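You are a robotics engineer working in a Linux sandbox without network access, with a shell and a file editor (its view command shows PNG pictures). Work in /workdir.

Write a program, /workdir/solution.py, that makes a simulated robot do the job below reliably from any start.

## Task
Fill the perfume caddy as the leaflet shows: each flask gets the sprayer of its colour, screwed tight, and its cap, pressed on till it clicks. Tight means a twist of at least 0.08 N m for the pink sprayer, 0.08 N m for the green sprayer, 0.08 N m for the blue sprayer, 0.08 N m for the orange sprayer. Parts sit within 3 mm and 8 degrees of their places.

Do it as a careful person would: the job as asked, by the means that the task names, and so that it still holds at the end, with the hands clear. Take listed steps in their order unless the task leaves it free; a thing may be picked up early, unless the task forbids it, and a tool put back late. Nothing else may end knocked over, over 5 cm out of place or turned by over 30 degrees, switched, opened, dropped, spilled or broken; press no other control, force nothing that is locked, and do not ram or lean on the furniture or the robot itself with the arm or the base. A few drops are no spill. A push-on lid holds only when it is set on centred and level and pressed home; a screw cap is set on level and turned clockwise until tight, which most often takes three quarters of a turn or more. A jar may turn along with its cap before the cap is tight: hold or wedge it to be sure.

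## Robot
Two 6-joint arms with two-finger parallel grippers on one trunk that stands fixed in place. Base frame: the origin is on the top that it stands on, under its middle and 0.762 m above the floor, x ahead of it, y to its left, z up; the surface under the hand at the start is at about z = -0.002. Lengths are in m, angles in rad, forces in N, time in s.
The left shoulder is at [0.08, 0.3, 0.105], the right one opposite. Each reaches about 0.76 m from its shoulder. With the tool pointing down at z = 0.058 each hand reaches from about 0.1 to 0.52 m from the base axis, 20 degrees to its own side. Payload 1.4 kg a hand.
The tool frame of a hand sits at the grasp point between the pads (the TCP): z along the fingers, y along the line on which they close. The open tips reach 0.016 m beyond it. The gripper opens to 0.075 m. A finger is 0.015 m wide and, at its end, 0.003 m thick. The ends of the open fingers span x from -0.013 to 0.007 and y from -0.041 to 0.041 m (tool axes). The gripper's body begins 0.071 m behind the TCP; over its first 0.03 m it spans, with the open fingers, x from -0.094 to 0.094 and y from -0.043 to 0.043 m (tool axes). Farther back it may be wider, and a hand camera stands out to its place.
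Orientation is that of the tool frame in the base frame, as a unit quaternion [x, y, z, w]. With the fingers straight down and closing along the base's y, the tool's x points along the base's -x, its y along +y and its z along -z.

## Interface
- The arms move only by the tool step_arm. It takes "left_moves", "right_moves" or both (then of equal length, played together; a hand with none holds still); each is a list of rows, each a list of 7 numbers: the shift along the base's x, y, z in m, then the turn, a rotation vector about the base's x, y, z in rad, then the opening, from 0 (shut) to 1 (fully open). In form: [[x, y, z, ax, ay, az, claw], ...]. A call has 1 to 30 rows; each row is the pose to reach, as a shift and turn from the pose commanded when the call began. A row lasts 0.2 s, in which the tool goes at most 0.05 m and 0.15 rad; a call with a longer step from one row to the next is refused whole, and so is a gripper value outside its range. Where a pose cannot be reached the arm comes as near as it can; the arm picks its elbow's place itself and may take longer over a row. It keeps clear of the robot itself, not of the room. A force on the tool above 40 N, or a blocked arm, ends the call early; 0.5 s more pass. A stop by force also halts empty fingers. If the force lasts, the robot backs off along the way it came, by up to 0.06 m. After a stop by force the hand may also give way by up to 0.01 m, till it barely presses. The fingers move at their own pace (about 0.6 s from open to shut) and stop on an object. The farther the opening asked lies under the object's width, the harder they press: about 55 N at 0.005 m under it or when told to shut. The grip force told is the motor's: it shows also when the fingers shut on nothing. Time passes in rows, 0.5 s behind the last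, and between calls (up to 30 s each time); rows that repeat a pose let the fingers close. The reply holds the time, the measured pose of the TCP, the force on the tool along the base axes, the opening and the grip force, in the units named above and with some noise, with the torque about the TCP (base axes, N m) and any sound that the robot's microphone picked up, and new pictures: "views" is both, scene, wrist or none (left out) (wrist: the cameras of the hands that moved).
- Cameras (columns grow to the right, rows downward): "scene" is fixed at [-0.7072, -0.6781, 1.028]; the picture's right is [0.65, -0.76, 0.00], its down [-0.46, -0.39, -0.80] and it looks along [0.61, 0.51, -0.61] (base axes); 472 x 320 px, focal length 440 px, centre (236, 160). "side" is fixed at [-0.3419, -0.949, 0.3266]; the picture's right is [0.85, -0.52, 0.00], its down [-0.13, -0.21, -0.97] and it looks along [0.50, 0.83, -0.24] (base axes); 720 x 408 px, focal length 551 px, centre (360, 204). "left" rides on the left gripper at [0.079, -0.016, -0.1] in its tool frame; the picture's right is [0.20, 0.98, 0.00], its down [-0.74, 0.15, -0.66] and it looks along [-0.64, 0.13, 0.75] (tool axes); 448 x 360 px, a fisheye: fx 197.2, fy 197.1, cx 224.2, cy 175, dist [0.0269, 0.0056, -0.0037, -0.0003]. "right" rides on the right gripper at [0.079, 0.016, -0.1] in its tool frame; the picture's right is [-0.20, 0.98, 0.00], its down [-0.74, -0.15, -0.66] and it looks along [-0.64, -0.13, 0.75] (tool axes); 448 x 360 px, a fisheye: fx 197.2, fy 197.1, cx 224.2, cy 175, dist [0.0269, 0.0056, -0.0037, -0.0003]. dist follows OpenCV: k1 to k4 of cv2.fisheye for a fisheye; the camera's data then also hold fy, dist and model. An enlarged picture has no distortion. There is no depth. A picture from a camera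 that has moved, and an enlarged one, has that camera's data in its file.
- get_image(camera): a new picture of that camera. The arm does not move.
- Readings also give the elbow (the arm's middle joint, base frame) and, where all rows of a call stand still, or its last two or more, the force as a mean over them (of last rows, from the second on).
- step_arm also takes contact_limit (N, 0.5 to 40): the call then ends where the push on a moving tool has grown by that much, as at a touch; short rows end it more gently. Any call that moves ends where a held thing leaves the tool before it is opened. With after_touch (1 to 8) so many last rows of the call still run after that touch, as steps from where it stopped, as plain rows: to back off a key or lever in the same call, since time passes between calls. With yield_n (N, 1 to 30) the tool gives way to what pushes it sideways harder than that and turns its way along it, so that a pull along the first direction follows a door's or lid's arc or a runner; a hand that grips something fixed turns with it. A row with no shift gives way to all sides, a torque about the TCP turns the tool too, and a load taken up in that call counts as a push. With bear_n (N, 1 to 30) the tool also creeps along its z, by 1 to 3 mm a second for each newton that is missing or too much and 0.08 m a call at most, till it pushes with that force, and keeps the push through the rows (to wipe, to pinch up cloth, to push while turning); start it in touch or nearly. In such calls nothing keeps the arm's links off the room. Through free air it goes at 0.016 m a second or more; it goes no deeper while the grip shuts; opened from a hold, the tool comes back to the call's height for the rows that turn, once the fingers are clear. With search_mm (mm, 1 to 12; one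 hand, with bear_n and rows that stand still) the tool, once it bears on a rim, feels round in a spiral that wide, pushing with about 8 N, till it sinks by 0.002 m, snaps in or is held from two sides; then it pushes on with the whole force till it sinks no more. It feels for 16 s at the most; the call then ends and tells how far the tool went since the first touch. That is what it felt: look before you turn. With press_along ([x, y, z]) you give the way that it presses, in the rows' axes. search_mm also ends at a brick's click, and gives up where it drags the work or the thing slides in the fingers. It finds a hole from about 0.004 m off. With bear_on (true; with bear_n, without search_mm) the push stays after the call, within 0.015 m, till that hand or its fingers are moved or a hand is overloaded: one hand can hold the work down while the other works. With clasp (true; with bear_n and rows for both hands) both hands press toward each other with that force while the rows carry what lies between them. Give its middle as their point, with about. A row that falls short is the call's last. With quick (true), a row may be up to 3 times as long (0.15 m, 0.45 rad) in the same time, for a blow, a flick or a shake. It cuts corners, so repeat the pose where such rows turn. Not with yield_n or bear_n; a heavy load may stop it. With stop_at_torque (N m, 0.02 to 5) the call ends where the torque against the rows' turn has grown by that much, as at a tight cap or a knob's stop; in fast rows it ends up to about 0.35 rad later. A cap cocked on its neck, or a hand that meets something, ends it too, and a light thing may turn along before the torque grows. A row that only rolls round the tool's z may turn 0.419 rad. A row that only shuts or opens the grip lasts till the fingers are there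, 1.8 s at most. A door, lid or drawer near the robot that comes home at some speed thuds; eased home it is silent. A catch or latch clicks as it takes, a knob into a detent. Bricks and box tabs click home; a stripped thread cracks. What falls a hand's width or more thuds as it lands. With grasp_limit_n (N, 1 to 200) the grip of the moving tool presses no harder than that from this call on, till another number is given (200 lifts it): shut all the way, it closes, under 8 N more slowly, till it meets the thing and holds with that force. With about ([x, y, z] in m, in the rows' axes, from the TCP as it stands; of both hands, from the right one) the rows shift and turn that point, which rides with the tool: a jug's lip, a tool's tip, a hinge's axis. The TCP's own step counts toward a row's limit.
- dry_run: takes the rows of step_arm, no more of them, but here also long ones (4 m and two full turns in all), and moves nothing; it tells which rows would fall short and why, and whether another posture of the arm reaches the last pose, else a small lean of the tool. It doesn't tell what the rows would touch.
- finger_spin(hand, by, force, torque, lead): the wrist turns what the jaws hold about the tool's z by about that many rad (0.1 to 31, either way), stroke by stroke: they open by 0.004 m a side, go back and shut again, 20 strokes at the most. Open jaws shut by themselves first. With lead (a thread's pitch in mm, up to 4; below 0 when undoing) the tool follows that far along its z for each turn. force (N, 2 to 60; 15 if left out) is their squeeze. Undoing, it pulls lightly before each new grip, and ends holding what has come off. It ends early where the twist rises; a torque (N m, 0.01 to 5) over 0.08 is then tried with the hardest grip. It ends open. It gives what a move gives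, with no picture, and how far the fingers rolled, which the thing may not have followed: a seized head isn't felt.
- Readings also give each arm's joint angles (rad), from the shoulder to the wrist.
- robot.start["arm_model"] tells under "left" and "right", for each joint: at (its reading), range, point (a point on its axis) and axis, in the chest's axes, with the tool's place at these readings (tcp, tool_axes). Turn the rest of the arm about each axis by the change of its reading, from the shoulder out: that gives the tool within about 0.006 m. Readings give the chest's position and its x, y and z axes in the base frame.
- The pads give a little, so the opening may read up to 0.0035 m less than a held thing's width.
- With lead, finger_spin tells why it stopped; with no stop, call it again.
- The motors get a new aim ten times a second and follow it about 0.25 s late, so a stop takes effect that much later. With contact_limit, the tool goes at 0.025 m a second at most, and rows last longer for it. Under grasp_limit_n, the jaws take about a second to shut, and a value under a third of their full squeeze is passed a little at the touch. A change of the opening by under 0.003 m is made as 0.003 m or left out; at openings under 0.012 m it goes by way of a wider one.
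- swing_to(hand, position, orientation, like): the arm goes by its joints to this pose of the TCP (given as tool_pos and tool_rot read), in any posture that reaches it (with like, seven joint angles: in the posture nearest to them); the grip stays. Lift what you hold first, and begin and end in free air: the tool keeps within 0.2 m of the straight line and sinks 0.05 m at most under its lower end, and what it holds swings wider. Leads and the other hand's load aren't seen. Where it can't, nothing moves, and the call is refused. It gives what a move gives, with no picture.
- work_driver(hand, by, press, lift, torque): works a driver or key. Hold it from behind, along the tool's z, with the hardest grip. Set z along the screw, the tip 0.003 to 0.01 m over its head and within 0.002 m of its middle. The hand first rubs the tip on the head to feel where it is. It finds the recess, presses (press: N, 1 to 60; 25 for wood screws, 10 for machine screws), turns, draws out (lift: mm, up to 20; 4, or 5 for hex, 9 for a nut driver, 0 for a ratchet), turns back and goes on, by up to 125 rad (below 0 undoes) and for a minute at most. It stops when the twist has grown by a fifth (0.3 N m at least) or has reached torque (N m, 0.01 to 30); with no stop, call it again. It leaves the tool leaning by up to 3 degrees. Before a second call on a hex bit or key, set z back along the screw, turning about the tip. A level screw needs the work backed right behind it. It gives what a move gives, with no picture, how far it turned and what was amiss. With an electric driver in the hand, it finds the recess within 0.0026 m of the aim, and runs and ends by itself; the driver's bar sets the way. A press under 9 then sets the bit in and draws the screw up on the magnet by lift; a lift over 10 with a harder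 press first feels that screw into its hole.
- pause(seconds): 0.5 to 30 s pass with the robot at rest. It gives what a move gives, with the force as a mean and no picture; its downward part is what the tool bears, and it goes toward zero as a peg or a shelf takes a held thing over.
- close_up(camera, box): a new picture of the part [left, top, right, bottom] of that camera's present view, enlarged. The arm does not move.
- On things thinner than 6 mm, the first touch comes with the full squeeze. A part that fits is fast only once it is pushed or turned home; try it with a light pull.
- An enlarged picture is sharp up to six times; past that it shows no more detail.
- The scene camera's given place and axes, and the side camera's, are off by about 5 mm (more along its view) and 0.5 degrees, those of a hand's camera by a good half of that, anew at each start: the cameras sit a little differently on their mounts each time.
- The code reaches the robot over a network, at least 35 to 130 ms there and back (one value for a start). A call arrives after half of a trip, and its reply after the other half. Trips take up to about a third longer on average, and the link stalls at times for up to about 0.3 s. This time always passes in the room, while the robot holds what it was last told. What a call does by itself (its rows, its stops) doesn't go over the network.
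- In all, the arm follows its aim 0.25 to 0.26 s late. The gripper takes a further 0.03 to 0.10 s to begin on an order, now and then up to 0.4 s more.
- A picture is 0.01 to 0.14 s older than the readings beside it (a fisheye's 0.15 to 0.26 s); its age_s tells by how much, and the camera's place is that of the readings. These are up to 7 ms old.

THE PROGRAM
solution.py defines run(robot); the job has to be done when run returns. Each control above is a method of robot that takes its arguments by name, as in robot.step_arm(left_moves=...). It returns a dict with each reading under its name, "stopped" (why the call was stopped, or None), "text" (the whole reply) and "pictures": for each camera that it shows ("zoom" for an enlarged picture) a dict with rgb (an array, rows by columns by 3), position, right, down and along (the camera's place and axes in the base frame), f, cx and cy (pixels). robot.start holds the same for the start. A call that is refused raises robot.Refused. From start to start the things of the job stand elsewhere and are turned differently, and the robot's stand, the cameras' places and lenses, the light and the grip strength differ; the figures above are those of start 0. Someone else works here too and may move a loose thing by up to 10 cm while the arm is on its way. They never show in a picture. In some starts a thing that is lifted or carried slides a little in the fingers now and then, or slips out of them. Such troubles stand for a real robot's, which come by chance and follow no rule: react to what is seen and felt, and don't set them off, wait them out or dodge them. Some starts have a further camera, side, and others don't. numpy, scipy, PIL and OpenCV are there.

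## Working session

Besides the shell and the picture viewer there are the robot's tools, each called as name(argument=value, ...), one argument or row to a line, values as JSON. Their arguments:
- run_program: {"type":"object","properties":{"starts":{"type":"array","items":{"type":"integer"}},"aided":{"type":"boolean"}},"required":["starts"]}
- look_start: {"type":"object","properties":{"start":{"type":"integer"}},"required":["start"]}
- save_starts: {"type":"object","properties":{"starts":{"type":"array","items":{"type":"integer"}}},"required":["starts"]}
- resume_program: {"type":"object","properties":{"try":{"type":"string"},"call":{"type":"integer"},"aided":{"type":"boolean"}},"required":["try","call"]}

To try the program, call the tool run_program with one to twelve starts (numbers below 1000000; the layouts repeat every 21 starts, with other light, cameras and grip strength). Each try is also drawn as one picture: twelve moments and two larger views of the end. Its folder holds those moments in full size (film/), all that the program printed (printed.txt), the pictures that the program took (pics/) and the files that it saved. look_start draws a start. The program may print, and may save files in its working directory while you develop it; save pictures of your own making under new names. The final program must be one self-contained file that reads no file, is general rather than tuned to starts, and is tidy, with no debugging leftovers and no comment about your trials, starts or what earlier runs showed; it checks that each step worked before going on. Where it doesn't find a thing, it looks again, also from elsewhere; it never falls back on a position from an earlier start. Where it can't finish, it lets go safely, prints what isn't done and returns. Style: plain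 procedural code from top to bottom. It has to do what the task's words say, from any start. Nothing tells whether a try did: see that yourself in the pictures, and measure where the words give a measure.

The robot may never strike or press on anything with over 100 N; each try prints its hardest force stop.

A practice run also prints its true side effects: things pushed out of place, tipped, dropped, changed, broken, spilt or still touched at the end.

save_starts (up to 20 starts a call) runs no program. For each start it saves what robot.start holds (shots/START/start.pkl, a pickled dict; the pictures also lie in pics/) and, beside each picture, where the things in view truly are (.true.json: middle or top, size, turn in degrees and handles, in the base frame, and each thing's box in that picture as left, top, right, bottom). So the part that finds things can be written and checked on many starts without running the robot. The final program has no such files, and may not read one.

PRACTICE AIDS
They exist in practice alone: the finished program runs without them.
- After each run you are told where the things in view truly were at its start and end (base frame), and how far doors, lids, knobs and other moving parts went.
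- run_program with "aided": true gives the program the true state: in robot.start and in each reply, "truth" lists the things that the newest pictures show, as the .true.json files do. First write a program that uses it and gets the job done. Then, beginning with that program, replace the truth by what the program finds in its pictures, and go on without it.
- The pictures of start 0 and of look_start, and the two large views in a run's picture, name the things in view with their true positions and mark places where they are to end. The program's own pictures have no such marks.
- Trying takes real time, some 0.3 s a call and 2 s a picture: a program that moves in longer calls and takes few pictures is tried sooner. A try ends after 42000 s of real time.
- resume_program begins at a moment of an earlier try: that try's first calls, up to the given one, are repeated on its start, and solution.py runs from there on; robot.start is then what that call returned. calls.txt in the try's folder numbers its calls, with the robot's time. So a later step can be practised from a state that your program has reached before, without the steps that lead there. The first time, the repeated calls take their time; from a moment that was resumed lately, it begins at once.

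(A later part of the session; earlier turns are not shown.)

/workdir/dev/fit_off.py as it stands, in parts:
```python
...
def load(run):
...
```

```bash
cd /workdir; cat > src/01_base.py <<'EOF'
"""Fills the perfume caddy as its leaflet shows.

The arms first survey the table and calibrate themselves on their own pictures. Then the
flasks, the sprayers, the caps, the funnel and the dropper are set in, in the leaflet's
order. Poses are 4x4 matrices in the base frame; lengths are in m and angles in rad.
"""
from types import SimpleNamespace as Record

import cv2
import numpy as np
from scipy import ndimage, sparse
from scipy.sparse.csgraph import connected_components
from scipy.spatial.transform import Rotation

MM = 0.001
DEG = np.pi / 180
X, Y, Z = np.eye(3)


# ---------------------------------------------------------------- geometry

def rot(vector):
    """Rotation matrices of rotation vectors."""
    vector = np.asarray(vector, float)
    return Rotation.from_rotvec(vector.reshape(-1, 3)).as_matrix().reshape(vector.shape + (3,))


def turn(axis, angle):
    return rot(np.multiply.outer(angle, axis))


def rotvec(matrix):
    return Rotation.from_matrix(matrix).as_rotvec()


def frame(position=(0, 0, 0), rotation=np.eye(3)):
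    position = np.asarray(position, float)
    pose = np.zeros(np.broadcast_shapes(position.shape[:-1], rotation.shape[:-2]) + (4, 4))
    pose[..., :3, :3], pose[..., :3, 3], pose[..., 3, 3] = rotation, position, 1
    return pose


def invert(pose):
    back = np.swapaxes(pose[..., :3, :3], -1, -2)
    return frame(-(back @ pose[..., :3, 3:])[..., 0], back)


def to_world(pose, points):
    return np.asarray(points, float) @ pose[:3, :3].T + pose[:3, 3]


def to_local(pose, points):
    return (np.asarray(points, float) - pose[:3, 3]) @ pose[:3, :3]


def shifted(pose, shift):
    return frame(pose[..., :3, 3] + shift, pose[..., :3, :3])


def nudged(pose, step):
    """The pose shifted by step[:3] and turned about its own origin by step[3:]."""
    return frame(pose[..., :3, 3] + step[..., :3], rot(step[..., 3:]) @ pose[..., :3, :3])


def difference(pose, reference):
    """The step that nudges the reference to the pose."""
    spin = rotvec(pose[..., :3, :3] @ np.swapaxes(reference[..., :3, :3], -1, -2))
    return np.concatenate([pose[..., :3, 3] - reference[..., :3, 3], spin], -1)


def norm(vectors):
    return np.linalg.norm(vectors, axis=-1)


def unit(vectors):
    return vectors / (norm(vectors)[..., None] + 1e-12)


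def dot(a, b):
    return (a * b).sum(-1)


def heading(vector):
    return np.arctan2(vector[..., 1], vector[..., 0])


def wrap(angle, period=2 * np.pi):
    return (angle + period / 2) % period - period / 2


def ramp(value, low, high):
    return np.clip((value - low) / (high - low), 0, 1)


def grid(*axes):
    return np.stack(np.meshgrid(*axes, indexing="ij"), -1)

EOF
cat > src/02_arm.py <<'EOF'

# ---------------------------------------------------------------- arms

DOWN = np.diag([-1.0, 1.0, -1.0])
SHOULDER_OUT, UPPER_ARM, FOREARM, FOREARM_RISE, WRIST_LINK = 0.02, 0.264, 0.245, 0.06, 0.074
WRIST_TO_TCP = np.array([0.044, 0.0, 0.1663])
JOINT_LOW = np.array([-2.5, -1.536, 0.035, -1.536, -1.536, -2.059])
JOINT_HIGH = np.array([2.5, 2.059, 3.054, 1.536, 1.536, 2.059])
JOINT_LAG = np.array([0.22, 0.5, 0.3, 0.22, 0.2, 0.25]) * DEG
JOINT_PLAY = np.array([0.15, 0.03, 0.02, 0.04, 0.06, 0.06]) * DEG
# A calibration holds six joint offsets, the camera's shift and turn, and two wrist flexes.
CALIBRATION_MEAN = np.r_[np.zeros(12), 0.06, 0.07]
CALIBRATION_SPREAD = np.r_[np.array([0.8, 1, 1, 3, 2, 4]) * DEG, [2.5 * MM] * 3,
                           [0.25 * DEG] * 3, 0.03, 0.03]


def tool_pose(position, look=0.0, lean=0.0):
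    """Fingers down and the camera facing the heading `look`; a positive lean raises it."""
    return frame(position, turn(Z, look) @ turn(Y, lean) @ DOWN)


def arm_points(arm, q):
    """Shoulder, elbow, forearm end, wrist centre, and the axes of the wrist link."""
    plane = turn(Z, q[..., 0])
    shoulder = arm.base + plane @ (SHOULDER_OUT * X)
    elbow = shoulder + plane @ turn(Y, q[..., 1]) @ (UPPER_ARM * Z)
    end = elbow + plane @ turn(Y, q[..., 1] + q[..., 2]) @ np.array([-FOREARM_RISE, 0, FOREARM])
    link = plane @ turn(Y, q[..., 1:4].sum(-1) - np.pi)
    return shoulder, elbow, end, end - link @ (WRIST_LINK * Z), link


def forward(arm, q):
    *_, wrist, link = arm_points(arm, q)
    rotation = link @ turn(X, -q[..., 4]) @ turn(Z, -q[..., 5]) @ DOWN
    return frame(wrist + rotation @ WRIST_TO_TCP, rotation)


def inverse(arm, pose):
    """Joint angles for tool poses; a pose out of reach gives an elbow beyond its range."""
    wrist = pose[..., :3, 3] - pose[..., :3, :3] @ WRIST_TO_TCP - arm.base
    yaw = heading(wrist)
    m = turn(Z, -yaw) @ pose[..., :3, :3] @ DOWN
    pitch = np.arctan2(m[..., 0, 2], m[..., 2, 2])
    swing = np.arcsin(np.clip(m[..., 1, 2], -1, 1))
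    roll = -np.arctan2(m[..., 1, 0], m[..., 1, 1])
    out = norm(wrist[..., :2]) - SHOULDER_OUT + WRIST_LINK * np.sin(pitch)
    up = wrist[..., 2] + WRIST_LINK * np.cos(pitch)
    length = np.hypot(FOREARM, FOREARM_RISE)
    cosine = (out ** 2 + up ** 2 - UPPER_ARM ** 2 - length ** 2) / (2 * UPPER_ARM * length)
    bend = np.arccos(np.clip(cosine, -1, 1))
    lift = np.arctan2(out, up) - np.arctan2(length * np.sin(bend), UPPER_ARM + length * cosine)
    elbow = np.where(cosine > 0.995, -1.0, bend + np.arctan2(FOREARM_RISE, FOREARM))
    return np.stack([yaw, lift, elbow, pitch + np.pi - lift - elbow, swing, roll], -1)


def joint_error(arm, q, calibration):
    """True minus read joint angles: fixed offsets, and the wrist's flex under the hand."""
    _, _, end, wrist, link = arm_points(arm, q)
    tool = forward(arm, q)
    mass = tool[..., :3, 3] + tool[..., :3, :3] @ np.array([-0.03, 0, -0.09])
    error = np.zeros(q.shape) + calibration[:6]
    for joint, axis, pivot in ((3, link[..., 1], end), (4, -link[..., 0], wrist)):
        lever = dot(axis, np.cross(Z, mass - pivot))
        error[..., joint] += calibration[9 + joint] * lever + 0.06 * DEG * np.tanh(lever / 0.005)
    return error


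def as_read(arm, q):
    return q - joint_error(arm, q - arm.calibration[:6], arm.calibration)


def joint_room(arm, q):
    """How far true joint angles are from the nearest end of their ranges."""
    q = q - arm.calibration[:6]
    return np.minimum(q - JOINT_LOW, JOINT_HIGH - q).min(-1)


def true_joints(arm):
    return arm.driven + joint_error(arm, arm.driven, arm.calibration)


def tool(arm):
    return forward(arm, true_joints(arm))


def make_arm(robot, name):
    start = robot.start
    model = start["arm_model"][name]
    base = np.array(start["chest position"]) + [*model["point"][0][:2], model["point"][1][2]]
    pose = frame(start[name + "_tool_pos"], Rotation.from_quat(start[name + "_tool_rot"]).as_matrix())
    arm = Record(robot=robot, name=name, side=np.sign(base[1]), base=np.round(base, 3), command=pose,
                 calibration=CALIBRATION_MEAN.copy(), opening=1.0, lag=np.zeros(6), held=None,
                 mount=invert(pose) @ picture_pose(start["pictures"][name]),
                 lens=start["pictures"][name])
    arm.driven = inverse(arm, pose)
    take_readings(arm, start)
    return arm


def take_readings(arm, reply):
    name = arm.name
    arm.reading = frame(reply[name + "_tool_pos"], Rotation.from_quat(reply[name + "_tool_rot"]).as_matrix())
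    arm.q = inverse(arm, arm.reading)
    arm.driven = np.clip(arm.driven, arm.q - JOINT_PLAY, arm.q + JOINT_PLAY)
    arm.width = reply[name + "_width"]
    arm.force = np.array(reply[name + "_force"])
    arm.torque = np.array(reply[name + "_wrist_torque"])
    arm.text = reply["text"]


def send(arm, poses, openings=None, **options):
    """Commands poses (as the arm reads them), one a row. Returns why it stopped, or None."""
    openings = np.broadcast_to(arm.opening if openings is None else openings, len(poses))
    heard = ""
    for first in range(0, len(poses), 20):
        batch = np.array(poses[first:first + 20])
        rows = np.c_[difference(batch, arm.command), openings[first:first + 20]]
        reply = arm.robot.step_arm(**{arm.name + "_moves": rows.tolist()}, **options)
        arm.opening = float(rows[-1, 6])
        if not reply["stopped"]:
            slack = JOINT_PLAY + 2 * JOINT_LAG
            for q in inverse(arm, batch):
                arm.driven = np.clip(arm.driven, q - slack, q + slack)
        take_readings(arm, reply)
        heard = arm.text = heard + arm.text
        stopped = reply["stopped"] or ("out of reach" if "out of reach" in heard else None)
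        arm.command = arm.reading if stopped else batch[-1]
        if stopped:
            arm.lag = np.zeros(6)
            return stopped
    return None


def follow(arm, path, pace=1.0, **options):
    """Moves through true joint angles, leading each joint by what its friction holds back."""
    knots = np.vstack([inverse(arm, arm.command) - arm.lag, as_read(arm, np.atleast_2d(path))])
    fine = np.vstack([np.linspace(a, b, 12) for a, b in zip(knots, knots[1:])])
    poses = forward(arm, fine)
    steps = difference(poses[1:], poses[:-1])
    cost = np.max([norm(steps[:, :3]) / 0.036, norm(steps[:, 3:]) / 0.115,
                   np.abs(np.diff(fine, axis=0)).max(1) / 0.16], 0) / pace
    clock = np.r_[0, np.cumsum(cost + 1e-9)]
    ticks = clock[-1] - np.r_[np.arange(0.9, clock[-1], 1.0)[::-1], min(0.3, clock[-1] / 2), 0]
    rows, last = [], knots[0]
    for tick in ticks:
        q = np.array([np.interp(tick, clock, joint) for joint in fine.T])
        arm.lag = np.clip(arm.lag + 1.5 * (q - last), -JOINT_LAG - JOINT_PLAY, JOINT_LAG + JOINT_PLAY)
        rows.append(np.clip(q + arm.lag, JOINT_LOW + 0.004, JOINT_HIGH - 0.004))
        last = q
    return send(arm, forward(arm, np.array(rows)), **options)


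def line(start, end, step=0.01):
    """Poses on the straight way from start to end, without the start."""
    change = difference(end, start)
    count = int(max(norm(change[:3]), 0.1 * norm(change[3:])) / step) + 1
    return nudged(start, np.outer(np.arange(1, count + 1) / count, change))

EOF
cat > src/03_camera.py <<'EOF'

# ---------------------------------------------------------------- pictures

def picture_pose(picture):
    axes = np.array([picture["right"], picture["down"], picture["along"]]).T
    return frame(picture["position"], Rotation.from_matrix(axes).as_matrix())


def lens_gain(lens, angle):
    return np.polyval([*lens["dist"][::-1], 1], angle ** 2)


def to_pixels(lens, points):
    """Array coordinates (column, row) of points in the camera's axes."""
    if lens.get("model") == "fisheye":
        radius = norm(points[..., :2]) + 1e-12
        angle = np.minimum(np.arctan2(radius, points[..., 2]), 1.5)
        scale = angle * lens_gain(lens, angle) / radius
    else:
        scale = 1 / np.maximum(points[..., 2], 1e-3)
    focal = np.array([lens["f"], lens.get("fy", lens["f"])])
    return points[..., :2] * scale[..., None] * focal + [lens["cx"] - 0.5, lens["cy"] - 0.5]


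def to_rays(lens, pixels):
    flat = (pixels - np.array([lens["cx"] - 0.5, lens["cy"] - 0.5])) / [lens["f"], lens.get("fy", lens["f"])]
    if lens.get("model") == "fisheye":
        radius = angle = norm(flat) + 1e-12
        for _ in range(5):
            angle = radius / lens_gain(lens, angle)
        flat = flat * (np.tan(np.minimum(angle, 1.5)) / radius)[..., None]
    return unit(np.concatenate([flat, np.ones_like(flat[..., :1])], -1))


def project(view, points):
    return to_pixels(view.lens, to_local(view.pose, points))


def camera_mount(arm, calibration):
    return nudged(arm.mount, calibration[6:12])


def camera_pose(arm, q, calibration):
    return forward(arm, q + joint_error(arm, q, calibration)) @ camera_mount(arm, calibration)


def make_view(arm, picture):
    view = Record(arm=arm, lens=picture, rgb=np.ascontiguousarray(picture["rgb"]), q=arm.driven.copy(),
                  width=arm.width, pose=camera_pose(arm, arm.driven, arm.calibration))
    return view


def wide_view(arm):
    return make_view(arm, arm.robot.get_image(camera=arm.name)["pictures"][arm.name])


def zoom_view(arm, box):
    reply = arm.robot.close_up(camera=arm.name, box=[int(edge) for edge in box])
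    return make_view(arm, reply["pictures"]["zoom"])


def view_of(arm, points, border=5):
    """An enlarged picture that holds the points, or None if they are out of sight."""
    height, width = arm.lens["rgb"].shape[:2]
    pixels = to_pixels(arm.lens, to_local(camera_pose(arm, arm.driven, arm.calibration), points))
    middle, half = (pixels.max(0) + pixels.min(0)) / 2, np.maximum(np.ptp(pixels, axis=0) / 2 + border, 24)
    low, high = np.maximum(middle - half, 0), np.minimum(middle + half, [width, height])
    return zoom_view(arm, [*low, *high]) if (high - low).min() > 16 else None

EOF
cat > dev/survey_collect.py <<'EOF'
import pickle
SURVEY = {
    "right": [(0.27, -0.30, 0.15, 0, 0), (0.22, -0.41, 0.15, -5, 0), (0.28, -0.46, 0.17, -60, -10),
              (0.36, -0.42, 0.15, -115, 20), (0.39, -0.44, 0.16, -10, -8), (0.37, -0.42, 0.15, 75, 10),
              (0.22, -0.43, 0.15, 65, 20), (0.30, -0.29, 0.15, 95, 25), (0.30, -0.13, 0.14, 135, 5),
              (0.26, -0.03, 0.17, 60, -10), (0.27, -0.04, 0.15, -35, 20), (0.24, -0.16, 0.17, 0, -8),
              (0.29, -0.20, 0.14, -80, -15), (0.28, -0.27, 0.13, 30, 8)],
    "left": [(0.27, 0.30, 0.15, 0, 0), (0.21, 0.28, 0.15, 40, 0), (0.33, 0.28, 0.15, 100, 20),
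             (0.34, 0.32, 0.17, -15, -8), (0.32, 0.30, 0.15, -95, 25), (0.22, 0.24, 0.15, -70, 0),
             (0.30, 0.12, 0.14, -135, 5), (0.27, -0.04, 0.16, -90, -15), (0.26, -0.07, 0.17, -45, -22),
             (0.26, 0.04, 0.15, 30, 20), (0.28, 0.14, 0.14, 65, -15), (0.24, 0.16, 0.15, -5, 0)],
}
def run(robot):
    arms={n:make_arm(robot,n) for n in('left','right')}
    out=[]; truth={}
    def note(T):
        for t in T: truth[t['name']+(str(round(t['centre'][1],2)) if 'polish' in t['name'] else '')]=t
    note(robot.start['truth'])
    parts=[t for t in robot.start['truth'][:14]]
    for a in arms.values():
        follow(a,inverse(a,line(tool(a),tool_pose([.25,.3*a.side,.15]))))
    for n in('right','left'):
        a=arms[n]
        for k,(x,y,z,look,lean) in enumerate(SURVEY[n]):
            s=follow(a,inverse(a,tool_pose([x,y,z],look*DEG,lean*DEG)))
            e=norm(tool(a)[:3,3]-[x,y,z])
            if s or e>.005: print(n,k,s,e)
            send(a,[a.command])
            r=robot.get_image(camera=n); note(r['truth'])
            vs=[('wide',make_view(a,r['pictures'][n])),('tile',zoom_view(a,[100,8,230,160])),('tile',zoom_view(a,[218,8,348,160]))]
            c=[]
            for t in parts:
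                u=project(vs[0][1],t['centre'])
                if 20<u[1]<150 and abs(u[0]-224)<120: c.append((norm(vs[0][1].pose[:3,3]-t['centre']),t['name'],t))
            for d,_,t in sorted(c)[:4]:
                v=view_of(a,np.array(t['centre'])+.035*np.r_[np.eye(3),-np.eye(3)])
                if v: vs.append((t['name'],v))
            o=arms['left' if n=='right' else 'right']
            for tag,v in vs: out.append(dict(tag=tag,arm=n,stop=k,q=v.q,width=v.width,lens=v.lens,reading=a.reading,other=o.driven))
        follow(a,inverse(a,tool_pose([.2,.36*a.side,.15],a.side*.4)))
    pickle.dump(dict(views=out,truth=truth,start=dict(robot.start)),open('survey.pkl','wb'))
EOF
cat src/0[1-3]*.py dev/survey_collect.py > solution.py; python3 - <<'EOF'
exec(open('/workdir/solution.py').read())
robot=Record(start=pickle.load(open('/workdir/shots/0/start.pkl','rb')))
np.set_printoptions(suppress=True,precision=3,linewidth=200)
for n in('right','left'):
    a=make_arm(robot,n); print(a.q,robot.start[n+'_joint angles'],difference(forward(a,a.q),a.reading))
    Q=np.array([inverse(a,tool_pose([x,y,z],l*DEG,e*DEG)) for x,y,z,l,e in SURVEY[n]]); print(joint_room(a,Q))
    F=np.array([np.linspace(p,q,20) for p,q in zip(Q,Q[1:])]); T=forward(a,F)
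    pts=(T[...,:3,:3]@np.array([[-.095,.06,-.047],[-.095,-.06,-.047],[0,.04,.016],[0,-.04,.016],[.1,0,-.1]]).T+T[...,:3,3:])
    print('xmax',pts[...,0,:].max((1,2)),'\nzmin',pts[...,2,:].min((1,2)))
EOF
```

```text
[ 0.007  0.458  1.285  1.43  -0.004  0.011] [0.007, 0.457, 0.0, 1.286, 1.429, 1.567, 0.012] [-0.  0. -0. -0.  0.  0.]
[0.119 0.11  0.185 0.1   0.119 0.112 0.109 0.085 0.173 0.158 0.033 0.132 0.073 0.096]
xmax [0.365 0.375 0.399 0.487 0.487 0.454 0.354 0.364 0.364 0.391 0.391 0.37  0.397] 
zmin [0.134 0.134 0.134 0.129 0.134 0.134 0.135 0.124 0.124 0.132 0.135 0.125 0.113]
[-0.01   0.075  1.761  1.315  0.004 -0.01 ] [0.01, 0.075, 0.0, 1.763, 1.314, 1.566, 0.01] [-0.  0.  0.  0.  0.  0.]
[0.119 0.064 0.177 0.155 0.11  0.085 0.169 0.176 0.314 0.012 0.086 0.121]
xmax [0.365 0.371 0.44  0.44  0.371 0.364 0.364 0.352 0.381 0.381 0.369] 
zmin [0.134 0.132 0.132 0.131 0.131 0.124 0.124 0.145 0.126 0.121 0.124]
```

```bash
cd /workdir; sed -i 's/(0.26, 0.04, 0.15, 30, 20)/(0.26, 0.04, 0.135, 30, 18)/; s/(0.27, -0.04, 0.15, -35, 20)/(0.265, -0.04, 0.14, -35, 18)/' dev/survey_collect.py; cat src/0[1-3]*.py dev/survey_collect.py > solution.py
```

```text
(no output)
```

run_program(
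  starts=[0,1,2,3,4,5,6,7,8,9,10,11],
  aided=true,
)

```text
start 0: the program ran to its end; ended at 112 s after 199 calls; force stops 0; side effects: none; picture: runs/007_start0/film.png
truly, at the start (base frame, m): pink scent flask middle [0.311, 0.293, 0.038], turned 40.0 degrees; green scent flask middle [0.28, 0.167, 0.038], turned -23.0 degrees; blue scent flask middle [0.432, -0.437, 0.038], turned -158.0 degrees; orange scent flask middle [0.262, -0.395, 0.038], turned -132.0 degrees; little funnel middle [0.457, -0.231, 0.019], turned 124.0 degrees; dropper middle [0.278, -0.338, 0.03], turned -47.0 degrees; pink sprayer middle [0.262, 0.29, 0.014], turned -156.0 degrees; pink flask cap middle [0.406, 0.298, 0.017], turned 74.0 degrees; green sprayer middle [0.239, 0.214, 0.014], turned -109.0 degrees; green flask cap middle [0.431, 0.239, 0.017], turned -92.0 degrees; blue sprayer middle [0.395, -0.09, 0.014], turned 123.0 degrees; blue flask cap middle [0.318, -0.383, 0.017], turned -69.0 degrees; orange sprayer middle [0.373, -0.046, 0.014], turned -178.0 degrees; orange flask cap middle [0.254, -0.454, 0.017], turned -147.0 degrees; lipstick stand middle [0.55, -0.256, 0.013], turned 91.0 degrees; perfume caddy middle [0.299, -0.155, 0.021], turned -89.0 degrees
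truly, at the end (base frame, m): pink scent flask middle [0.311, 0.293, 0.038], turned 40.0 degrees; green scent flask middle [0.28, 0.167, 0.038], turned -23.0 degrees; blue scent flask middle [0.432, -0.437, 0.038], turned -158.0 degrees; orange scent flask middle [0.262, -0.395, 0.038], turned -132.0 degrees; little funnel middle [0.457, -0.231, 0.019], turned 124.0 degrees; dropper middle [0.278, -0.338, 0.03], turned -47.0 degrees; pink sprayer middle [0.262, 0.29, 0.014], turned -156.0 degrees; pink flask cap middle [0.406, 0.298, 0.017], turned 74.0 degrees; green sprayer middle [0.239, 0.214, 0.014], turned -109.0 degrees; blue sprayer middle [0.395, -0.09, 0.014], turned 123.0 degrees; blue flask cap middle [0.318, -0.383, 0.017], turned -69.0 degrees; orange sprayer middle [0.373, -0.046, 0.014], turned -178.0 degrees; orange flask cap middle [0.254, -0.454, 0.017], turned -147.0 degrees; face wash tube cap middle [0.255, -0.518, 0.03], turned 89.0 degrees; checked cloth middle [0.301, 0.477, 0.001], its own corners [[0.201, 0.362, 0.001], [0.407, 0.369, 0.001], [0.396, 0.583, 0.003], [0.188, 0.572, 0.0]], 98% lying open; face wash tube middle [0.337, -0.519, 0.014], turned 89.0 degrees

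start 1: the program ran to its end; ended at 104 s after 185 calls; force stops 0; side effects: none; picture: runs/007_start1/film.png
truly, at the start (base frame, m): pink scent flask middle [0.249, 0.294, 0.039], turned 22.0 degrees; green scent flask middle [0.269, 0.123, 0.039], turned 149.0 degrees; blue scent flask middle [0.264, -0.464, 0.039], turned -96.0 degrees; orange scent flask middle [0.206, -0.429, 0.039], turned 162.0 degrees; little funnel middle [0.364, -0.361, 0.023], turned -98.0 degrees; dropper middle [0.422, -0.113, 0.032], turned 75.0 degrees; pink sprayer middle [0.408, 0.086, 0.016], turned -92.0 degrees; pink flask cap middle [0.461, 0.278, 0.019], turned 174.0 degrees; green sprayer middle [0.37, 0.277, 0.016], turned 3.0 degrees; green flask cap middle [0.351, 0.181, 0.019], turned 167.0 degrees; blue sprayer middle [0.404, -0.275, 0.01], turned 87.0 degrees; blue flask cap middle [0.287, -0.405, 0.019], turned -110.0 degrees; orange sprayer middle [0.419, -0.164, 0.016], turned -51.0 degrees; orange flask cap middle [0.352, -0.453, 0.019], turned 29.0 degrees; nail polish cap middle [0.54, 0.275, 0.044], turned -90.0 degrees; perfume caddy middle [0.27, -0.181, 0.023], turned -96.0 degrees
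truly, at the end (base frame, m): pink scent flask middle [0.249, 0.294, 0.039], turned 22.0 degrees; green scent flask middle [0.269, 0.123, 0.039], turned 149.0 degrees; blue scent flask middle [0.264, -0.464, 0.039], turned -96.0 degrees; orange scent flask middle [0.206, -0.429, 0.039], turned 162.0 degrees; little funnel middle [0.364, -0.361, 0.023], turned -98.0 degrees; dropper middle [0.422, -0.113, 0.032], turned 75.0 degrees; pink sprayer middle [0.408, 0.086, 0.016], turned -92.0 degrees; pink flask cap middle [0.461, 0.278, 0.019], turned 174.0 degrees; green sprayer middle [0.37, 0.277, 0.016], turned 3.0 degrees; green flask cap middle [0.351, 0.181, 0.019], turned 167.0 degrees; blue sprayer middle [0.404, -0.275, 0.01], turned 87.0 degrees; blue flask cap middle [0.287, -0.405, 0.019], turned -110.0 degrees; orange sprayer middle [0.419, -0.164, 0.016], turned -51.0 degrees; orange flask cap middle [0.352, -0.453, 0.019], turned 29.0 degrees; face wash tube cap middle [0.178, -0.534, 0.031], turned 82.0 degrees; perfume caddy middle [0.27, -0.181, 0.023], turned -96.0 degrees

start 2: the program ran to its end; ended at 121 s after 195 calls; force stops 0; side effects: none; picture: runs/007_start2/film.png
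truly, at the start (base frame, m): pink scent flask middle [0.32, 0.181, 0.037], turned 176.0 degrees; green scent flask middle [0.262, 0.279, 0.037], turned 62.0 degrees; blue scent flask middle [0.361, -0.452, 0.037], turned 10.0 degrees; orange scent flask middle [0.421, -0.445, 0.037], turned 126.0 degrees; little funnel middle [0.406, -0.212, 0.021], turned 33.0 degrees; dropper middle [0.357, -0.31, 0.03], turned 64.0 degrees; pink sprayer middle [0.379, 0.233, 0.014], turned -171.0 degrees; pink flask cap middle [0.254, 0.184, 0.017], turned -107.0 degrees; green sprayer middle [0.335, 0.13, 0.014], turned 65.0 degrees; green flask cap middle [0.269, 0.128, 0.017], turned -143.0 degrees; blue sprayer middle [0.397, -0.12, 0.045], turned -91.0 degrees; blue flask cap middle [0.232, -0.362, 0.017], turned -33.0 degrees; orange sprayer middle [0.398, -0.045, 0.045], turned -91.0 degrees; orange flask cap middle [0.259, -0.418, 0.017], turned -6.0 degrees; nail polish cap middle [0.504, 0.244, 0.042], turned -94.0 degrees; nail polish cap middle [0.515, 0.324, 0.042], turned -85.0 degrees
truly, at the end (base frame, m): pink scent flask middle [0.32, 0.181, 0.037], turned 176.0 degrees; green scent flask middle [0.262, 0.279, 0.037], turned 62.0 degrees; blue scent flask middle [0.361, -0.452, 0.037], turned 10.0 degrees; orange scent flask middle [0.421, -0.445, 0.037], turned 126.0 degrees; little funnel middle [0.406, -0.212, 0.021], turned 33.0 degrees; dropper middle [0.357, -0.31, 0.03], turned 64.0 degrees; pink sprayer middle [0.379, 0.233, 0.014], turned -171.0 degrees; pink flask cap middle [0.254, 0.184, 0.017], turned -107.0 degrees; green sprayer middle [0.335, 0.13, 0.014], turned 65.0 degrees; green flask cap middle [0.269, 0.128, 0.017], turned -143.0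 degrees; blue sprayer middle [0.397, -0.12, 0.045], turned -91.0 degrees; blue flask cap middle [0.232, -0.362, 0.017], turned -33.0 degrees; orange sprayer middle [0.398, -0.045, 0.045], turned -91.0 degrees; orange flask cap middle [0.259, -0.418, 0.017], turned -6.0 degrees; face wash tube cap middle [0.235, -0.518, 0.029], turned 87.0 degrees; checked cloth middle [0.315, 0.475, 0.001], its own corners [[0.212, 0.363, 0.001], [0.418, 0.364, 0.001], [0.414, 0.577, 0.003], [0.206, 0.574, 0.0]], 98% lying open

start 3: the program ran to its end; ended at 113 s after 188 calls; force stops 0; side effects: none; picture: runs/007_start3/film.png
truly, at the start (base frame, m): pink scent flask middle [0.236, 0.145, 0.037], turned -102.0 degrees; green scent flask middle [0.291, 0.178, 0.037], turned -157.0 degrees; blue scent flask middle [0.321, -0.405, 0.037], turned -46.0 degrees; orange scent flask middle [0.376, -0.359, 0.037], turned 171.0 degrees; little funnel middle [0.451, -0.335, 0.021], turned -115.0 degrees; dropper middle [0.438, -0.2, 0.03], turned 51.0 degrees; pink sprayer middle [0.374, 0.162, 0.014], turned 150.0 degrees; pink flask cap middle [0.259, 0.249, 0.017], turned -48.0 degrees; green sprayer middle [0.344, 0.207, 0.014], turned 160.0 degrees; green flask cap middle [0.367, 0.276, 0.017], turned 89.0 degrees; blue sprayer middle [0.39, -0.091, 0.014], turned -92.0 degrees; blue flask cap middle [0.246, -0.369, 0.017], turned 87.0 degrees; orange sprayer middle [0.434, -0.14, 0.014], turned 120.0 degrees; orange flask cap middle [0.451, -0.395, 0.017], turned 174.0 degrees; nail polish cap middle [0.508, 0.25, 0.042], turned -92.0 degrees; nail polish cap middle [0.516, 0.33, 0.042], turned -83.0 degrees
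truly, at the end (base frame, m): pink scent flask middle [0.236, 0.145, 0.037], turned -102.0 degrees; green scent flask middle [0.291, 0.178, 0.037], turned -157.0 degrees; blue scent flask middle [0.321, -0.405, 0.037], turned -46.0 degrees; orange scent flask middle [0.376, -0.359, 0.037], turned 171.0 degrees; little funnel middle [0.451, -0.335, 0.021], turned -115.0 degrees; dropper middle [0.438, -0.2, 0.03], turned 51.0 degrees; pink sprayer middle [0.374, 0.162, 0.014], turned 150.0 degrees; pink flask cap middle [0.259, 0.249, 0.017], turned -48.0 degrees; green sprayer middle [0.344, 0.207, 0.014], turned 160.0 degrees; green flask cap middle [0.367, 0.276, 0.017], turned 89.0 degrees; blue sprayer middle [0.39, -0.091, 0.014], turned -92.0 degrees; blue flask cap middle [0.246, -0.369, 0.017], turned 87.0 degrees; orange sprayer middle [0.434, -0.14, 0.014], turned 120.0 degrees; orange flask cap middle [0.451, -0.395, 0.017], turned 174.0 degrees; face wash tube cap middle [0.261, -0.519, 0.029], turned 89.0 degrees; checked cloth middle [0.313, 0.475, 0.0], its own corners [[0.212, 0.361, 0.001], [0.418, 0.367, 0.001], [0.409, 0.581, 0.003], [0.201, 0.572, 0.0]], 98% lying open

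start 4: the program ran to its end; ended at 107 s after 196 calls; force stops 0; side effects: none; picture: runs/007_start4/film.png
truly, at the start (base frame, m): pink scent flask middle [0.379, 0.317, 0.039], turned 41.0 degrees; green scent flask middle [0.265, 0.126, 0.039], turned 154.0 degrees; blue scent flask middle [0.182, -0.379, 0.039], turned -7.0 degrees; orange scent flask middle [0.278, -0.42, 0.039], turned 116.0 degrees; little funnel middle [0.351, -0.177, 0.023], turned -3.0 degrees; dropper middle [0.311, -0.331, 0.031], turned -12.0 degrees; pink sprayer middle [0.411, 0.24, 0.019], turned 82.0 degrees; pink flask cap middle [0.291, 0.174, 0.019], turned 144.0 degrees; green sprayer middle [0.205, 0.186, 0.015], turned -132.0 degrees; green flask cap middle [0.205, 0.328, 0.019], turned 122.0 degrees; blue sprayer middle [0.347, -0.245, 0.015], turned 94.0 degrees; blue flask cap middle [0.339, -0.393, 0.019], turned 88.0 degrees; orange sprayer middle [0.409, -0.146, 0.015], turned -173.0 degrees; orange flask cap middle [0.414, -0.383, 0.016], turned 83.0 degrees; lipstick stand middle [0.51, -0.271, 0.014], turned 89.0 degrees; nail polish cap middle [0.481, 0.24, 0.044], turned -94.0 degrees
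truly, at the end (base frame, m): pink scent flask middle [0.379, 0.317, 0.039], turned 41.0 degrees; green scent flask middle [0.265, 0.126, 0.039], turned 154.0 degrees; blue scent flask middle [0.182, -0.379, 0.039], turned -7.0 degrees; orange scent flask middle [0.278, -0.42, 0.039], turned 116.0 degrees; little funnel middle [0.351, -0.177, 0.023], turned -3.0 degrees; dropper middle [0.311, -0.331, 0.031], turned -12.0 degrees; pink flask cap middle [0.291, 0.174, 0.019], turned 144.0 degrees; green sprayer middle [0.205, 0.186, 0.015], turned -132.0 degrees; green flask cap middle [0.205, 0.328, 0.019], turned 122.0 degrees; blue sprayer middle [0.347, -0.245, 0.015], turned 94.0 degrees; blue flask cap middle [0.339, -0.393, 0.019], turned 88.0 degrees; orange sprayer middle [0.409, -0.146, 0.015], turned -173.0 degrees; orange flask cap middle [0.414, -0.383, 0.016], turned 83.0 degrees; face wash tube cap middle [0.203, -0.518, 0.031], turned 87.0 degrees; checked cloth middle [0.296, 0.473, 0.002], its own corners [[0.191, 0.363, 0.003], [0.397, 0.361, 0.003], [0.396, 0.575, 0.004], [0.187, 0.574, 0.002]], 98% lying open; face wash tube middle [0.284, -0.523, 0.015], turned 87.0 degrees

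start 5: the program ran to its end; ended at 106 s after 187 calls; force stops 0; side effects: none; picture: runs/007_start5/film.png
truly, at the start (base frame, m): pink scent flask middle [0.324, 0.29, 0.037], turned 155.0 degrees; green scent flask middle [0.244, 0.188, 0.037], turned -178.0 degrees; blue scent flask middle [0.182, -0.421, 0.037], turned 76.0 degrees; orange scent flask middle [0.26, -0.422, 0.037], turned 95.0 degrees; little funnel middle [0.36, -0.202, 0.021], turned 9.0 degrees; dropper middle [0.381, -0.099, 0.03], turned 175.0 degrees; pink sprayer middle [0.389, 0.291, 0.014], turned 132.0 degrees; pink flask cap middle [0.264, 0.241, 0.017], turned -3.0 degrees; green sprayer middle [0.38, 0.196, 0.014], turned -141.0 degrees; green flask cap middle [0.439, 0.292, 0.017], turned 141.0 degrees; blue sprayer middle [0.413, -0.189, 0.014], turned -103.0 degrees; blue flask cap middle [0.34, -0.467, 0.017], turned -108.0 degrees; orange sprayer middle [0.356, -0.252, 0.014], turned -124.0 degrees; orange flask cap middle [0.41, -0.466, 0.009], turned 88.0 degrees; nail polish cap middle [0.532, 0.284, 0.042], turned -89.0 degrees; nail polish cap middle [0.514, 0.205, 0.042], turned -98.0 degrees
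truly, at the end (base frame, m): pink scent flask middle [0.324, 0.29, 0.037], turned 155.0 degrees; green scent flask middle [0.244, 0.188, 0.037], turned -178.0 degrees; blue scent flask middle [0.182, -0.421, 0.037], turned 76.0 degrees; orange scent flask middle [0.26, -0.422, 0.037], turned 95.0 degrees; little funnel middle [0.36, -0.202, 0.021], turned 9.0 degrees; dropper middle [0.381, -0.099, 0.03], turned 175.0 degrees; pink sprayer middle [0.389, 0.291, 0.014], turned 132.0 degrees; pink flask cap middle [0.264, 0.241, 0.017], turned -3.0 degrees; green sprayer middle [0.38, 0.196, 0.014], turned -141.0 degrees; green flask cap middle [0.439, 0.292, 0.017], turned 141.0 degrees; blue sprayer middle [0.413, -0.189, 0.014], turned -103.0 degrees; blue flask cap middle [0.34, -0.467, 0.017], turned -108.0 degrees; orange sprayer middle [0.356, -0.252, 0.014], turned -124.0 degrees; orange flask cap middle [0.41, -0.466, 0.009], turned 88.0 degrees; face wash tube cap middle [0.184, -0.532, 0.029], turned 83.0 degrees; checked cloth middle [0.346, 0.45, 0.001], its own corners [[0.233, 0.348, 0.001], [0.439, 0.331, 0.001], [0.452, 0.545, 0.003], [0.245, 0.558, 0.0]], 98% lying open

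start 6: the program ran to its end; ended at 107 s after 200 calls; force stops 0; side effects: none; picture: runs/007_start6/film.png
truly, at the start (base frame, m): pink scent flask middle [0.377, 0.31, 0.033], turned 24.0 degrees; green scent flask middle [0.32, 0.169, 0.033], turned -123.0 degrees; blue scent flask middle [0.43, -0.375, 0.033], turned -144.0 degrees; orange scent flask middle [0.239, -0.379, 0.033], turned 5.0 degrees; little funnel middle [0.445, -0.308, 0.017], turned 111.0 degrees; dropper middle [0.238, -0.316, 0.025], turned -179.0 degrees; pink sprayer middle [0.317, 0.314, 0.009], turned -81.0 degrees; pink flask cap middle [0.284, 0.24, 0.012], turned 36.0 degrees; green sprayer middle [0.231, 0.165, 0.009], turned 24.0 degrees; green flask cap middle [0.441, 0.307, 0.012], turned 177.0 degrees; blue sprayer middle [0.42, -0.04, 0.042], turned 175.0 degrees; blue flask cap middle [0.288, -0.36, 0.012], turned -171.0 degrees; orange sprayer middle [0.385, -0.066, 0.009], turned -17.0 degrees; orange flask cap middle [0.337, -0.402, 0.012], turned 142.0 degrees; nail polish cap middle [0.513, 0.253, 0.038], turned -93.0 degrees; nail polish bottle middle [0.513, 0.253, 0.016], turned -93.0 degrees
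truly, at the end (base frame, m): pink scent flask middle [0.377, 0.31, 0.033], turned 24.0 degrees; green scent flask middle [0.32, 0.169, 0.033], turned -123.0 degrees; blue scent flask middle [0.43, -0.375, 0.033], turned -144.0 degrees; orange scent flask middle [0.239, -0.379, 0.033], turned 5.0 degrees; little funnel middle [0.445, -0.308, 0.017], turned 111.0 degrees; dropper middle [0.238, -0.316, 0.025], turned -179.0 degrees; pink sprayer middle [0.317, 0.314, 0.009], turned -81.0 degrees; pink flask cap middle [0.284, 0.24, 0.012], turned 36.0 degrees; green sprayer middle [0.231, 0.165, 0.009], turned 24.0 degrees; green flask cap middle [0.441, 0.307, 0.012], turned 177.0 degrees; blue sprayer middle [0.42, -0.04, 0.042], turned 175.0 degrees; blue flask cap middle [0.288, -0.36, 0.012], turned -171.0 degrees; orange sprayer middle [0.385, -0.066, 0.009], turned -17.0 degrees; orange flask cap middle [0.337, -0.402, 0.012], turned 142.0 degrees; face wash tube cap middle [0.258, -0.513, 0.025], turned 88.0 degrees; checked cloth middle [0.32, 0.48, -0.004], its own corners [[0.219, 0.367, -0.004], [0.425, 0.371, -0.004], [0.417, 0.585, -0.002], [0.209, 0.578, -0.005]], 98% lying open

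start 7: the program ran to its end; ended at 106 s after 195 calls; force stops 0; side effects: none; picture: runs/007_start7/film.png
truly, at the start (base frame, m): pink scent flask middle [0.258, 0.226, 0.03], turned 26.0 degrees; green scent flask middle [0.317, 0.204, 0.03], turned -112.0 degrees; blue scent flask middle [0.332, -0.44, 0.03], turned -74.0 degrees; orange scent flask middle [0.463, -0.416, 0.03], turned -58.0 degrees; little funnel middle [0.402, -0.156, 0.014], turned -63.0 degrees; dropper middle [0.407, -0.22, 0.023], turned -21.0 degrees; pink sprayer middle [0.274, 0.166, 0.007], turned 93.0 degrees; pink flask cap middle [0.332, 0.285, 0.01], turned 168.0 degrees; green sprayer middle [0.257, 0.294, 0.007], turned 24.0 degrees; green flask cap middle [0.211, 0.203, 0.01], turned 27.0 degrees; blue sprayer middle [0.449, -0.316, 0.007], turned 109.0 degrees; blue flask cap middle [0.364, -0.364, 0.01], turned -20.0 degrees; orange sprayer middle [0.419, -0.085, 0.007], turned 103.0 degrees; orange flask cap middle [0.493, -0.472, 0.004], turned -20.0 degrees; nail polish cap middle [0.492, 0.264, 0.035], turned -89.0 degrees; nail polish cap middle [0.496, 0.344, 0.035], turned -80.0 degrees
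truly, at the end (base frame, m): pink scent flask middle [0.258, 0.226, 0.03], turned 26.0 degrees; green scent flask middle [0.317, 0.204, 0.03], turned -112.0 degrees; blue scent flask middle [0.332, -0.44, 0.03], turned -74.0 degrees; orange scent flask middle [0.463, -0.416, 0.03], turned -58.0 degrees; little funnel middle [0.402, -0.156, 0.014], turned -63.0 degrees; dropper middle [0.407, -0.22, 0.023], turned -21.0 degrees; pink sprayer middle [0.274, 0.166, 0.007], turned 93.0 degrees; pink flask cap middle [0.332, 0.285, 0.01], turned 168.0 degrees; green sprayer middle [0.257, 0.294, 0.007], turned 24.0 degrees; green flask cap middle [0.211, 0.203, 0.01], turned 27.0 degrees; blue sprayer middle [0.449, -0.316, 0.007], turned 109.0 degrees; blue flask cap middle [0.364, -0.364, 0.01], turned -20.0 degrees; orange sprayer middle [0.419, -0.085, 0.007], turned 103.0 degrees; orange flask cap middle [0.493, -0.472, 0.004], turned -20.0 degrees; checked cloth middle [0.285, 0.478, -0.006], its own corners [[0.191, 0.359, -0.006], [0.396, 0.376, -0.006], [0.375, 0.589, -0.004], [0.168, 0.568, -0.007]], 98% lying open; face wash tube cap middle [0.288, -0.517, 0.022], turned 92.0 degrees

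start 8: the program ran to its end; ended at 113 s after 194 calls; force stops 0; side effects: none; picture: runs/007_start8/film.png
truly, at the start (base frame, m): pink scent flask middle [0.216, 0.165, 0.04], turned 133.0 degrees; green scent flask middle [0.304, 0.316, 0.04], turned -15.0 degrees; blue scent flask middle [0.31, -0.377, 0.04], turned 171.0 degrees; orange scent flask middle [0.38, -0.355, 0.04], turned 66.0 degrees; little funnel middle [0.387, -0.166, 0.024], turned -45.0 degrees; dropper middle [0.407, -0.071, 0.032], turned 25.0 degrees; pink sprayer middle [0.185, 0.229, 0.016], turned 161.0 degrees; pink flask cap middle [0.323, 0.182, 0.02], turned -177.0 degrees; green sprayer middle [0.398, 0.301, 0.016], turned -122.0 degrees; green flask cap middle [0.391, 0.242, 0.02], turned 54.0 degrees; blue sprayer middle [0.363, -0.292, 0.016], turned -91.0 degrees; blue flask cap middle [0.249, -0.387, 0.02], turned 105.0 degrees; orange sprayer middle [0.389, -0.029, 0.016], turned 14.0 degrees; orange flask cap middle [0.2, -0.37, 0.02], turned -170.0 degrees; nail polish cap middle [0.462, 0.268, 0.045], turned -91.0 degrees; nail polish cap middle [0.47, 0.348, 0.045], turned -82.0 degrees
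truly, at the end (base frame, m): pink scent flask middle [0.216, 0.165, 0.04], turned 133.0 degrees; green scent flask middle [0.304, 0.316, 0.04], turned -15.0 degrees; blue scent flask middle [0.31, -0.377, 0.04], turned 171.0 degrees; orange scent flask middle [0.38, -0.355, 0.04], turned 66.0 degrees; little funnel middle [0.387, -0.166, 0.024], turned -45.0 degrees; dropper middle [0.407, -0.071, 0.032], turned 25.0 degrees; pink sprayer middle [0.185, 0.229, 0.016], turned 161.0 degrees; pink flask cap middle [0.323, 0.182, 0.02], turned -177.0 degrees; green sprayer middle [0.398, 0.301, 0.016], turned -122.0 degrees; green flask cap middle [0.391, 0.242, 0.02], turned 54.0 degrees; blue sprayer middle [0.363, -0.292, 0.016], turned -91.0 degrees; blue flask cap middle [0.249, -0.387, 0.02], turned 105.0 degrees; orange sprayer middle [0.389, -0.029, 0.016], turned 14.0 degrees; orange flask cap middle [0.2, -0.37, 0.02], turned -170.0 degrees; face wash tube cap middle [0.224, -0.504, 0.032], turned 90.0 degrees; checked cloth middle [0.265, 0.491, 0.003], its own corners [[0.166, 0.376, 0.004], [0.372, 0.384, 0.004], [0.359, 0.598, 0.005], [0.151, 0.586, 0.003]], 98% lying open

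start 9: the program ran to its end; ended at 125 s after 196 calls; force stops 0; side effects: none; picture: runs/007_start9/film.png
truly, at the start (base frame, m): pink scent flask middle [0.291, 0.328, 0.038], turned -9.0 degrees; green scent flask middle [0.229, 0.21, 0.038], turned 29.0 degrees; blue scent flask middle [0.34, -0.403, 0.038], turned 63.0 degrees; orange scent flask middle [0.516, -0.416, 0.012], turned 70.0 degrees; little funnel middle [0.411, -0.15, 0.022], turned 93.0 degrees; dropper middle [0.384, -0.294, 0.031], turned -117.0 degrees; pink sprayer middle [0.258, 0.259, 0.015], turned -103.0 degrees; pink flask cap middle [0.363, 0.281, 0.018], turned 75.0 degrees; green sprayer middle [0.232, 0.301, 0.015], turned 121.0 degrees; green flask cap middle [0.305, 0.258, 0.018], turned -147.0 degrees; blue sprayer middle [0.46, -0.331, 0.015], turned -107.0 degrees; blue flask cap middle [0.285, -0.4, 0.018], turned 131.0 degrees; orange sprayer middle [0.412, -0.041, 0.046], turned -89.0 degrees; orange flask cap middle [0.411, -0.393, 0.018], turned -113.0 degrees; nail polish cap middle [0.511, 0.25, 0.043], turned -92.0 degrees; nail polish cap middle [0.521, 0.33, 0.043], turned -83.0 degrees
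truly, at the end (base frame, m): pink scent flask middle [0.291, 0.328, 0.038], turned -9.0 degrees; green scent flask middle [0.229, 0.21, 0.038], turned 29.0 degrees; blue scent flask middle [0.34, -0.403, 0.038], turned 63.0 degrees; orange scent flask middle [0.516, -0.416, 0.012], turned 70.0 degrees; little funnel middle [0.411, -0.15, 0.022], turned 93.0 degrees; dropper middle [0.384, -0.294, 0.031], turned -117.0 degrees; pink sprayer middle [0.258, 0.259, 0.015], turned -103.0 degrees; pink flask cap middle [0.363, 0.281, 0.018], turned 75.0 degrees; green sprayer middle [0.232, 0.301, 0.015], turned 121.0 degrees; green flask cap middle [0.305, 0.258, 0.018], turned -147.0 degrees; blue sprayer middle [0.46, -0.331, 0.015], turned -107.0 degrees; blue flask cap middle [0.285, -0.4, 0.018], turned 131.0 degrees; orange sprayer middle [0.412, -0.041, 0.046], turned -89.0 degrees; orange flask cap middle [0.411, -0.393, 0.018], turned -113.0 degrees; face wash tube cap middle [0.259, -0.517, 0.03], turned 89.0 degrees; checked cloth middle [0.318, 0.477, 0.002], its own corners [[0.217, 0.363, 0.002], [0.423, 0.368, 0.002], [0.415, 0.581, 0.004], [0.207, 0.574, 0.001]], 98% lying open

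start 10: the program ran to its end; ended at 110 s after 189 calls; force stops 0; side effects: none; picture: runs/007_start10/film.png
truly, at the start (base frame, m): pink scent flask middle [0.223, 0.297, 0.034], turned -16.0 degrees; green scent flask middle [0.273, 0.156, 0.034], turned 76.0 degrees; blue scent flask middle [0.393, -0.431, 0.034], turned 9.0 degrees; orange scent flask middle [0.366, -0.363, 0.034], turned 60.0 degrees; little funnel middle [0.439, -0.198, 0.018], turned -41.0 degrees; dropper middle [0.419, -0.329, 0.026], turned -37.0 degrees; pink sprayer middle [0.36, 0.182, 0.01], turned 137.0 degrees; pink flask cap middle [0.356, 0.268, 0.013], turned -49.0 degrees; green sprayer middle [0.268, 0.196, 0.01], turned 95.0 degrees; green flask cap middle [0.419, 0.328, 0.013], turned -131.0 degrees; blue sprayer middle [0.461, -0.023, 0.004], turned 15.0 degrees; blue flask cap middle [0.299, -0.42, 0.013], turned -82.0 degrees; orange sprayer middle [0.391, -0.142, 0.01], turned 6.0 degrees; orange flask cap middle [0.479, -0.423, 0.013], turned -150.0 degrees; nail polish cap middle [0.493, 0.274, 0.039], turned -89.0 degrees; perfume caddy middle [0.316, -0.143, 0.017], turned -86.0 degrees
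truly, at the end (base frame, m): pink scent flask middle [0.223, 0.297, 0.034], turned -16.0 degrees; green scent flask middle [0.273, 0.156, 0.034], turned 76.0 degrees; blue scent flask middle [0.393, -0.431, 0.034], turned 9.0 degrees; orange scent flask middle [0.366, -0.363, 0.034], turned 60.0 degrees; little funnel middle [0.439, -0.198, 0.018], turned -41.0 degrees; dropper middle [0.419, -0.329, 0.026], turned -37.0 degrees; pink sprayer middle [0.36, 0.182, 0.01], turned 137.0 degrees; pink flask cap middle [0.356, 0.268, 0.013], turned -49.0 degrees; green sprayer middle [0.268, 0.196, 0.01], turned 95.0 degrees; blue sprayer middle [0.461, -0.023, 0.004], turned 15.0 degrees; blue flask cap middle [0.299, -0.42, 0.013], turned -82.0 degrees; orange sprayer middle [0.391, -0.142, 0.01], turned 6.0 degrees; orange flask cap middle [0.479, -0.423, 0.013], turned -150.0 degrees; face wash tube cap middle [0.291, -0.508, 0.025], turned 92.0 degrees; checked cloth middle [0.285, 0.488, -0.003], its own corners [[0.191, 0.368, -0.003], [0.397, 0.386, -0.003], [0.374, 0.598, -0.001], [0.167, 0.577, -0.004]], 98% lying open; face wash tube middle [0.372, -0.505, 0.01], turned 92.0 degrees

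start 11: the program ran to its end; ended at 106 s after 188 calls; force stops 0; side effects: none; picture: runs/007_start11/film.png
truly, at the start (base frame, m): pink scent flask middle [0.252, 0.288, 0.034], turned -58.0 degrees; green scent flask middle [0.257, 0.149, 0.034], turned 111.0 degrees; blue scent flask middle [0.228, -0.489, 0.034], turned 131.0 degrees; orange scent flask middle [0.17, -0.444, 0.034], turned 132.0 degrees; little funnel middle [0.393, -0.352, 0.018], turned 162.0 degrees; dropper middle [0.211, -0.375, 0.027], turned -137.0 degrees; pink sprayer middle [0.265, 0.233, 0.011], turned 72.0 degrees; pink flask cap middle [0.455, 0.152, 0.014], turned -122.0 degrees; green sprayer middle [0.465, 0.242, 0.005], turned 97.0 degrees; green flask cap middle [0.389, 0.18, 0.014], turned -100.0 degrees; blue sprayer middle [0.368, -0.22, 0.011], turned 31.0 degrees; blue flask cap middle [0.35, -0.422, 0.014], turned -97.0 degrees; orange sprayer middle [0.433, -0.249, 0.005], turned -2.0 degrees; orange flask cap middle [0.271, -0.412, 0.014], turned -84.0 degrees; perfume caddy middle [0.269, -0.204, 0.018], turned -97.0 degrees; nail polish cap middle [0.542, 0.25, 0.039], turned -91.0 degrees
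truly, at the end (base frame, m): pink scent flask middle [0.252, 0.288, 0.034], turned -58.0 degrees; green scent flask middle [0.257, 0.149, 0.034], turned 111.0 degrees; blue scent flask middle [0.228, -0.489, 0.034], turned 131.0 degrees; orange scent flask middle [0.17, -0.444, 0.034], turned 132.0 degrees; little funnel middle [0.393, -0.352, 0.018], turned 162.0 degrees; dropper middle [0.211, -0.375, 0.027], turned -137.0 degrees; pink sprayer middle [0.265, 0.233, 0.011], turned 72.0 degrees; pink flask cap middle [0.455, 0.152, 0.014], turned -122.0 degrees; green sprayer middle [0.465, 0.242, 0.005], turned 97.0 degrees; green flask cap middle [0.389, 0.18, 0.014], turned -100.0 degrees; blue sprayer middle [0.368, -0.22, 0.011], turned 31.0 degrees; blue flask cap middle [0.35, -0.422, 0.014], turned -97.0 degrees; orange sprayer middle [0.433, -0.249, 0.005], turned -2.0 degrees; orange flask cap middle [0.271, -0.412, 0.014], turned -84.0 degrees; perfume caddy middle [0.269, -0.204, 0.018], turned -97.0 degrees; face wash tube cap middle [0.174, -0.557, 0.026], turned 81.0 degrees
```

```bash
cd /workdir; du -sh runs; df -h . | tail -1
```

```text
2.0G	runs
/dev/vda        252G  3.4G   78G   5% /
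```

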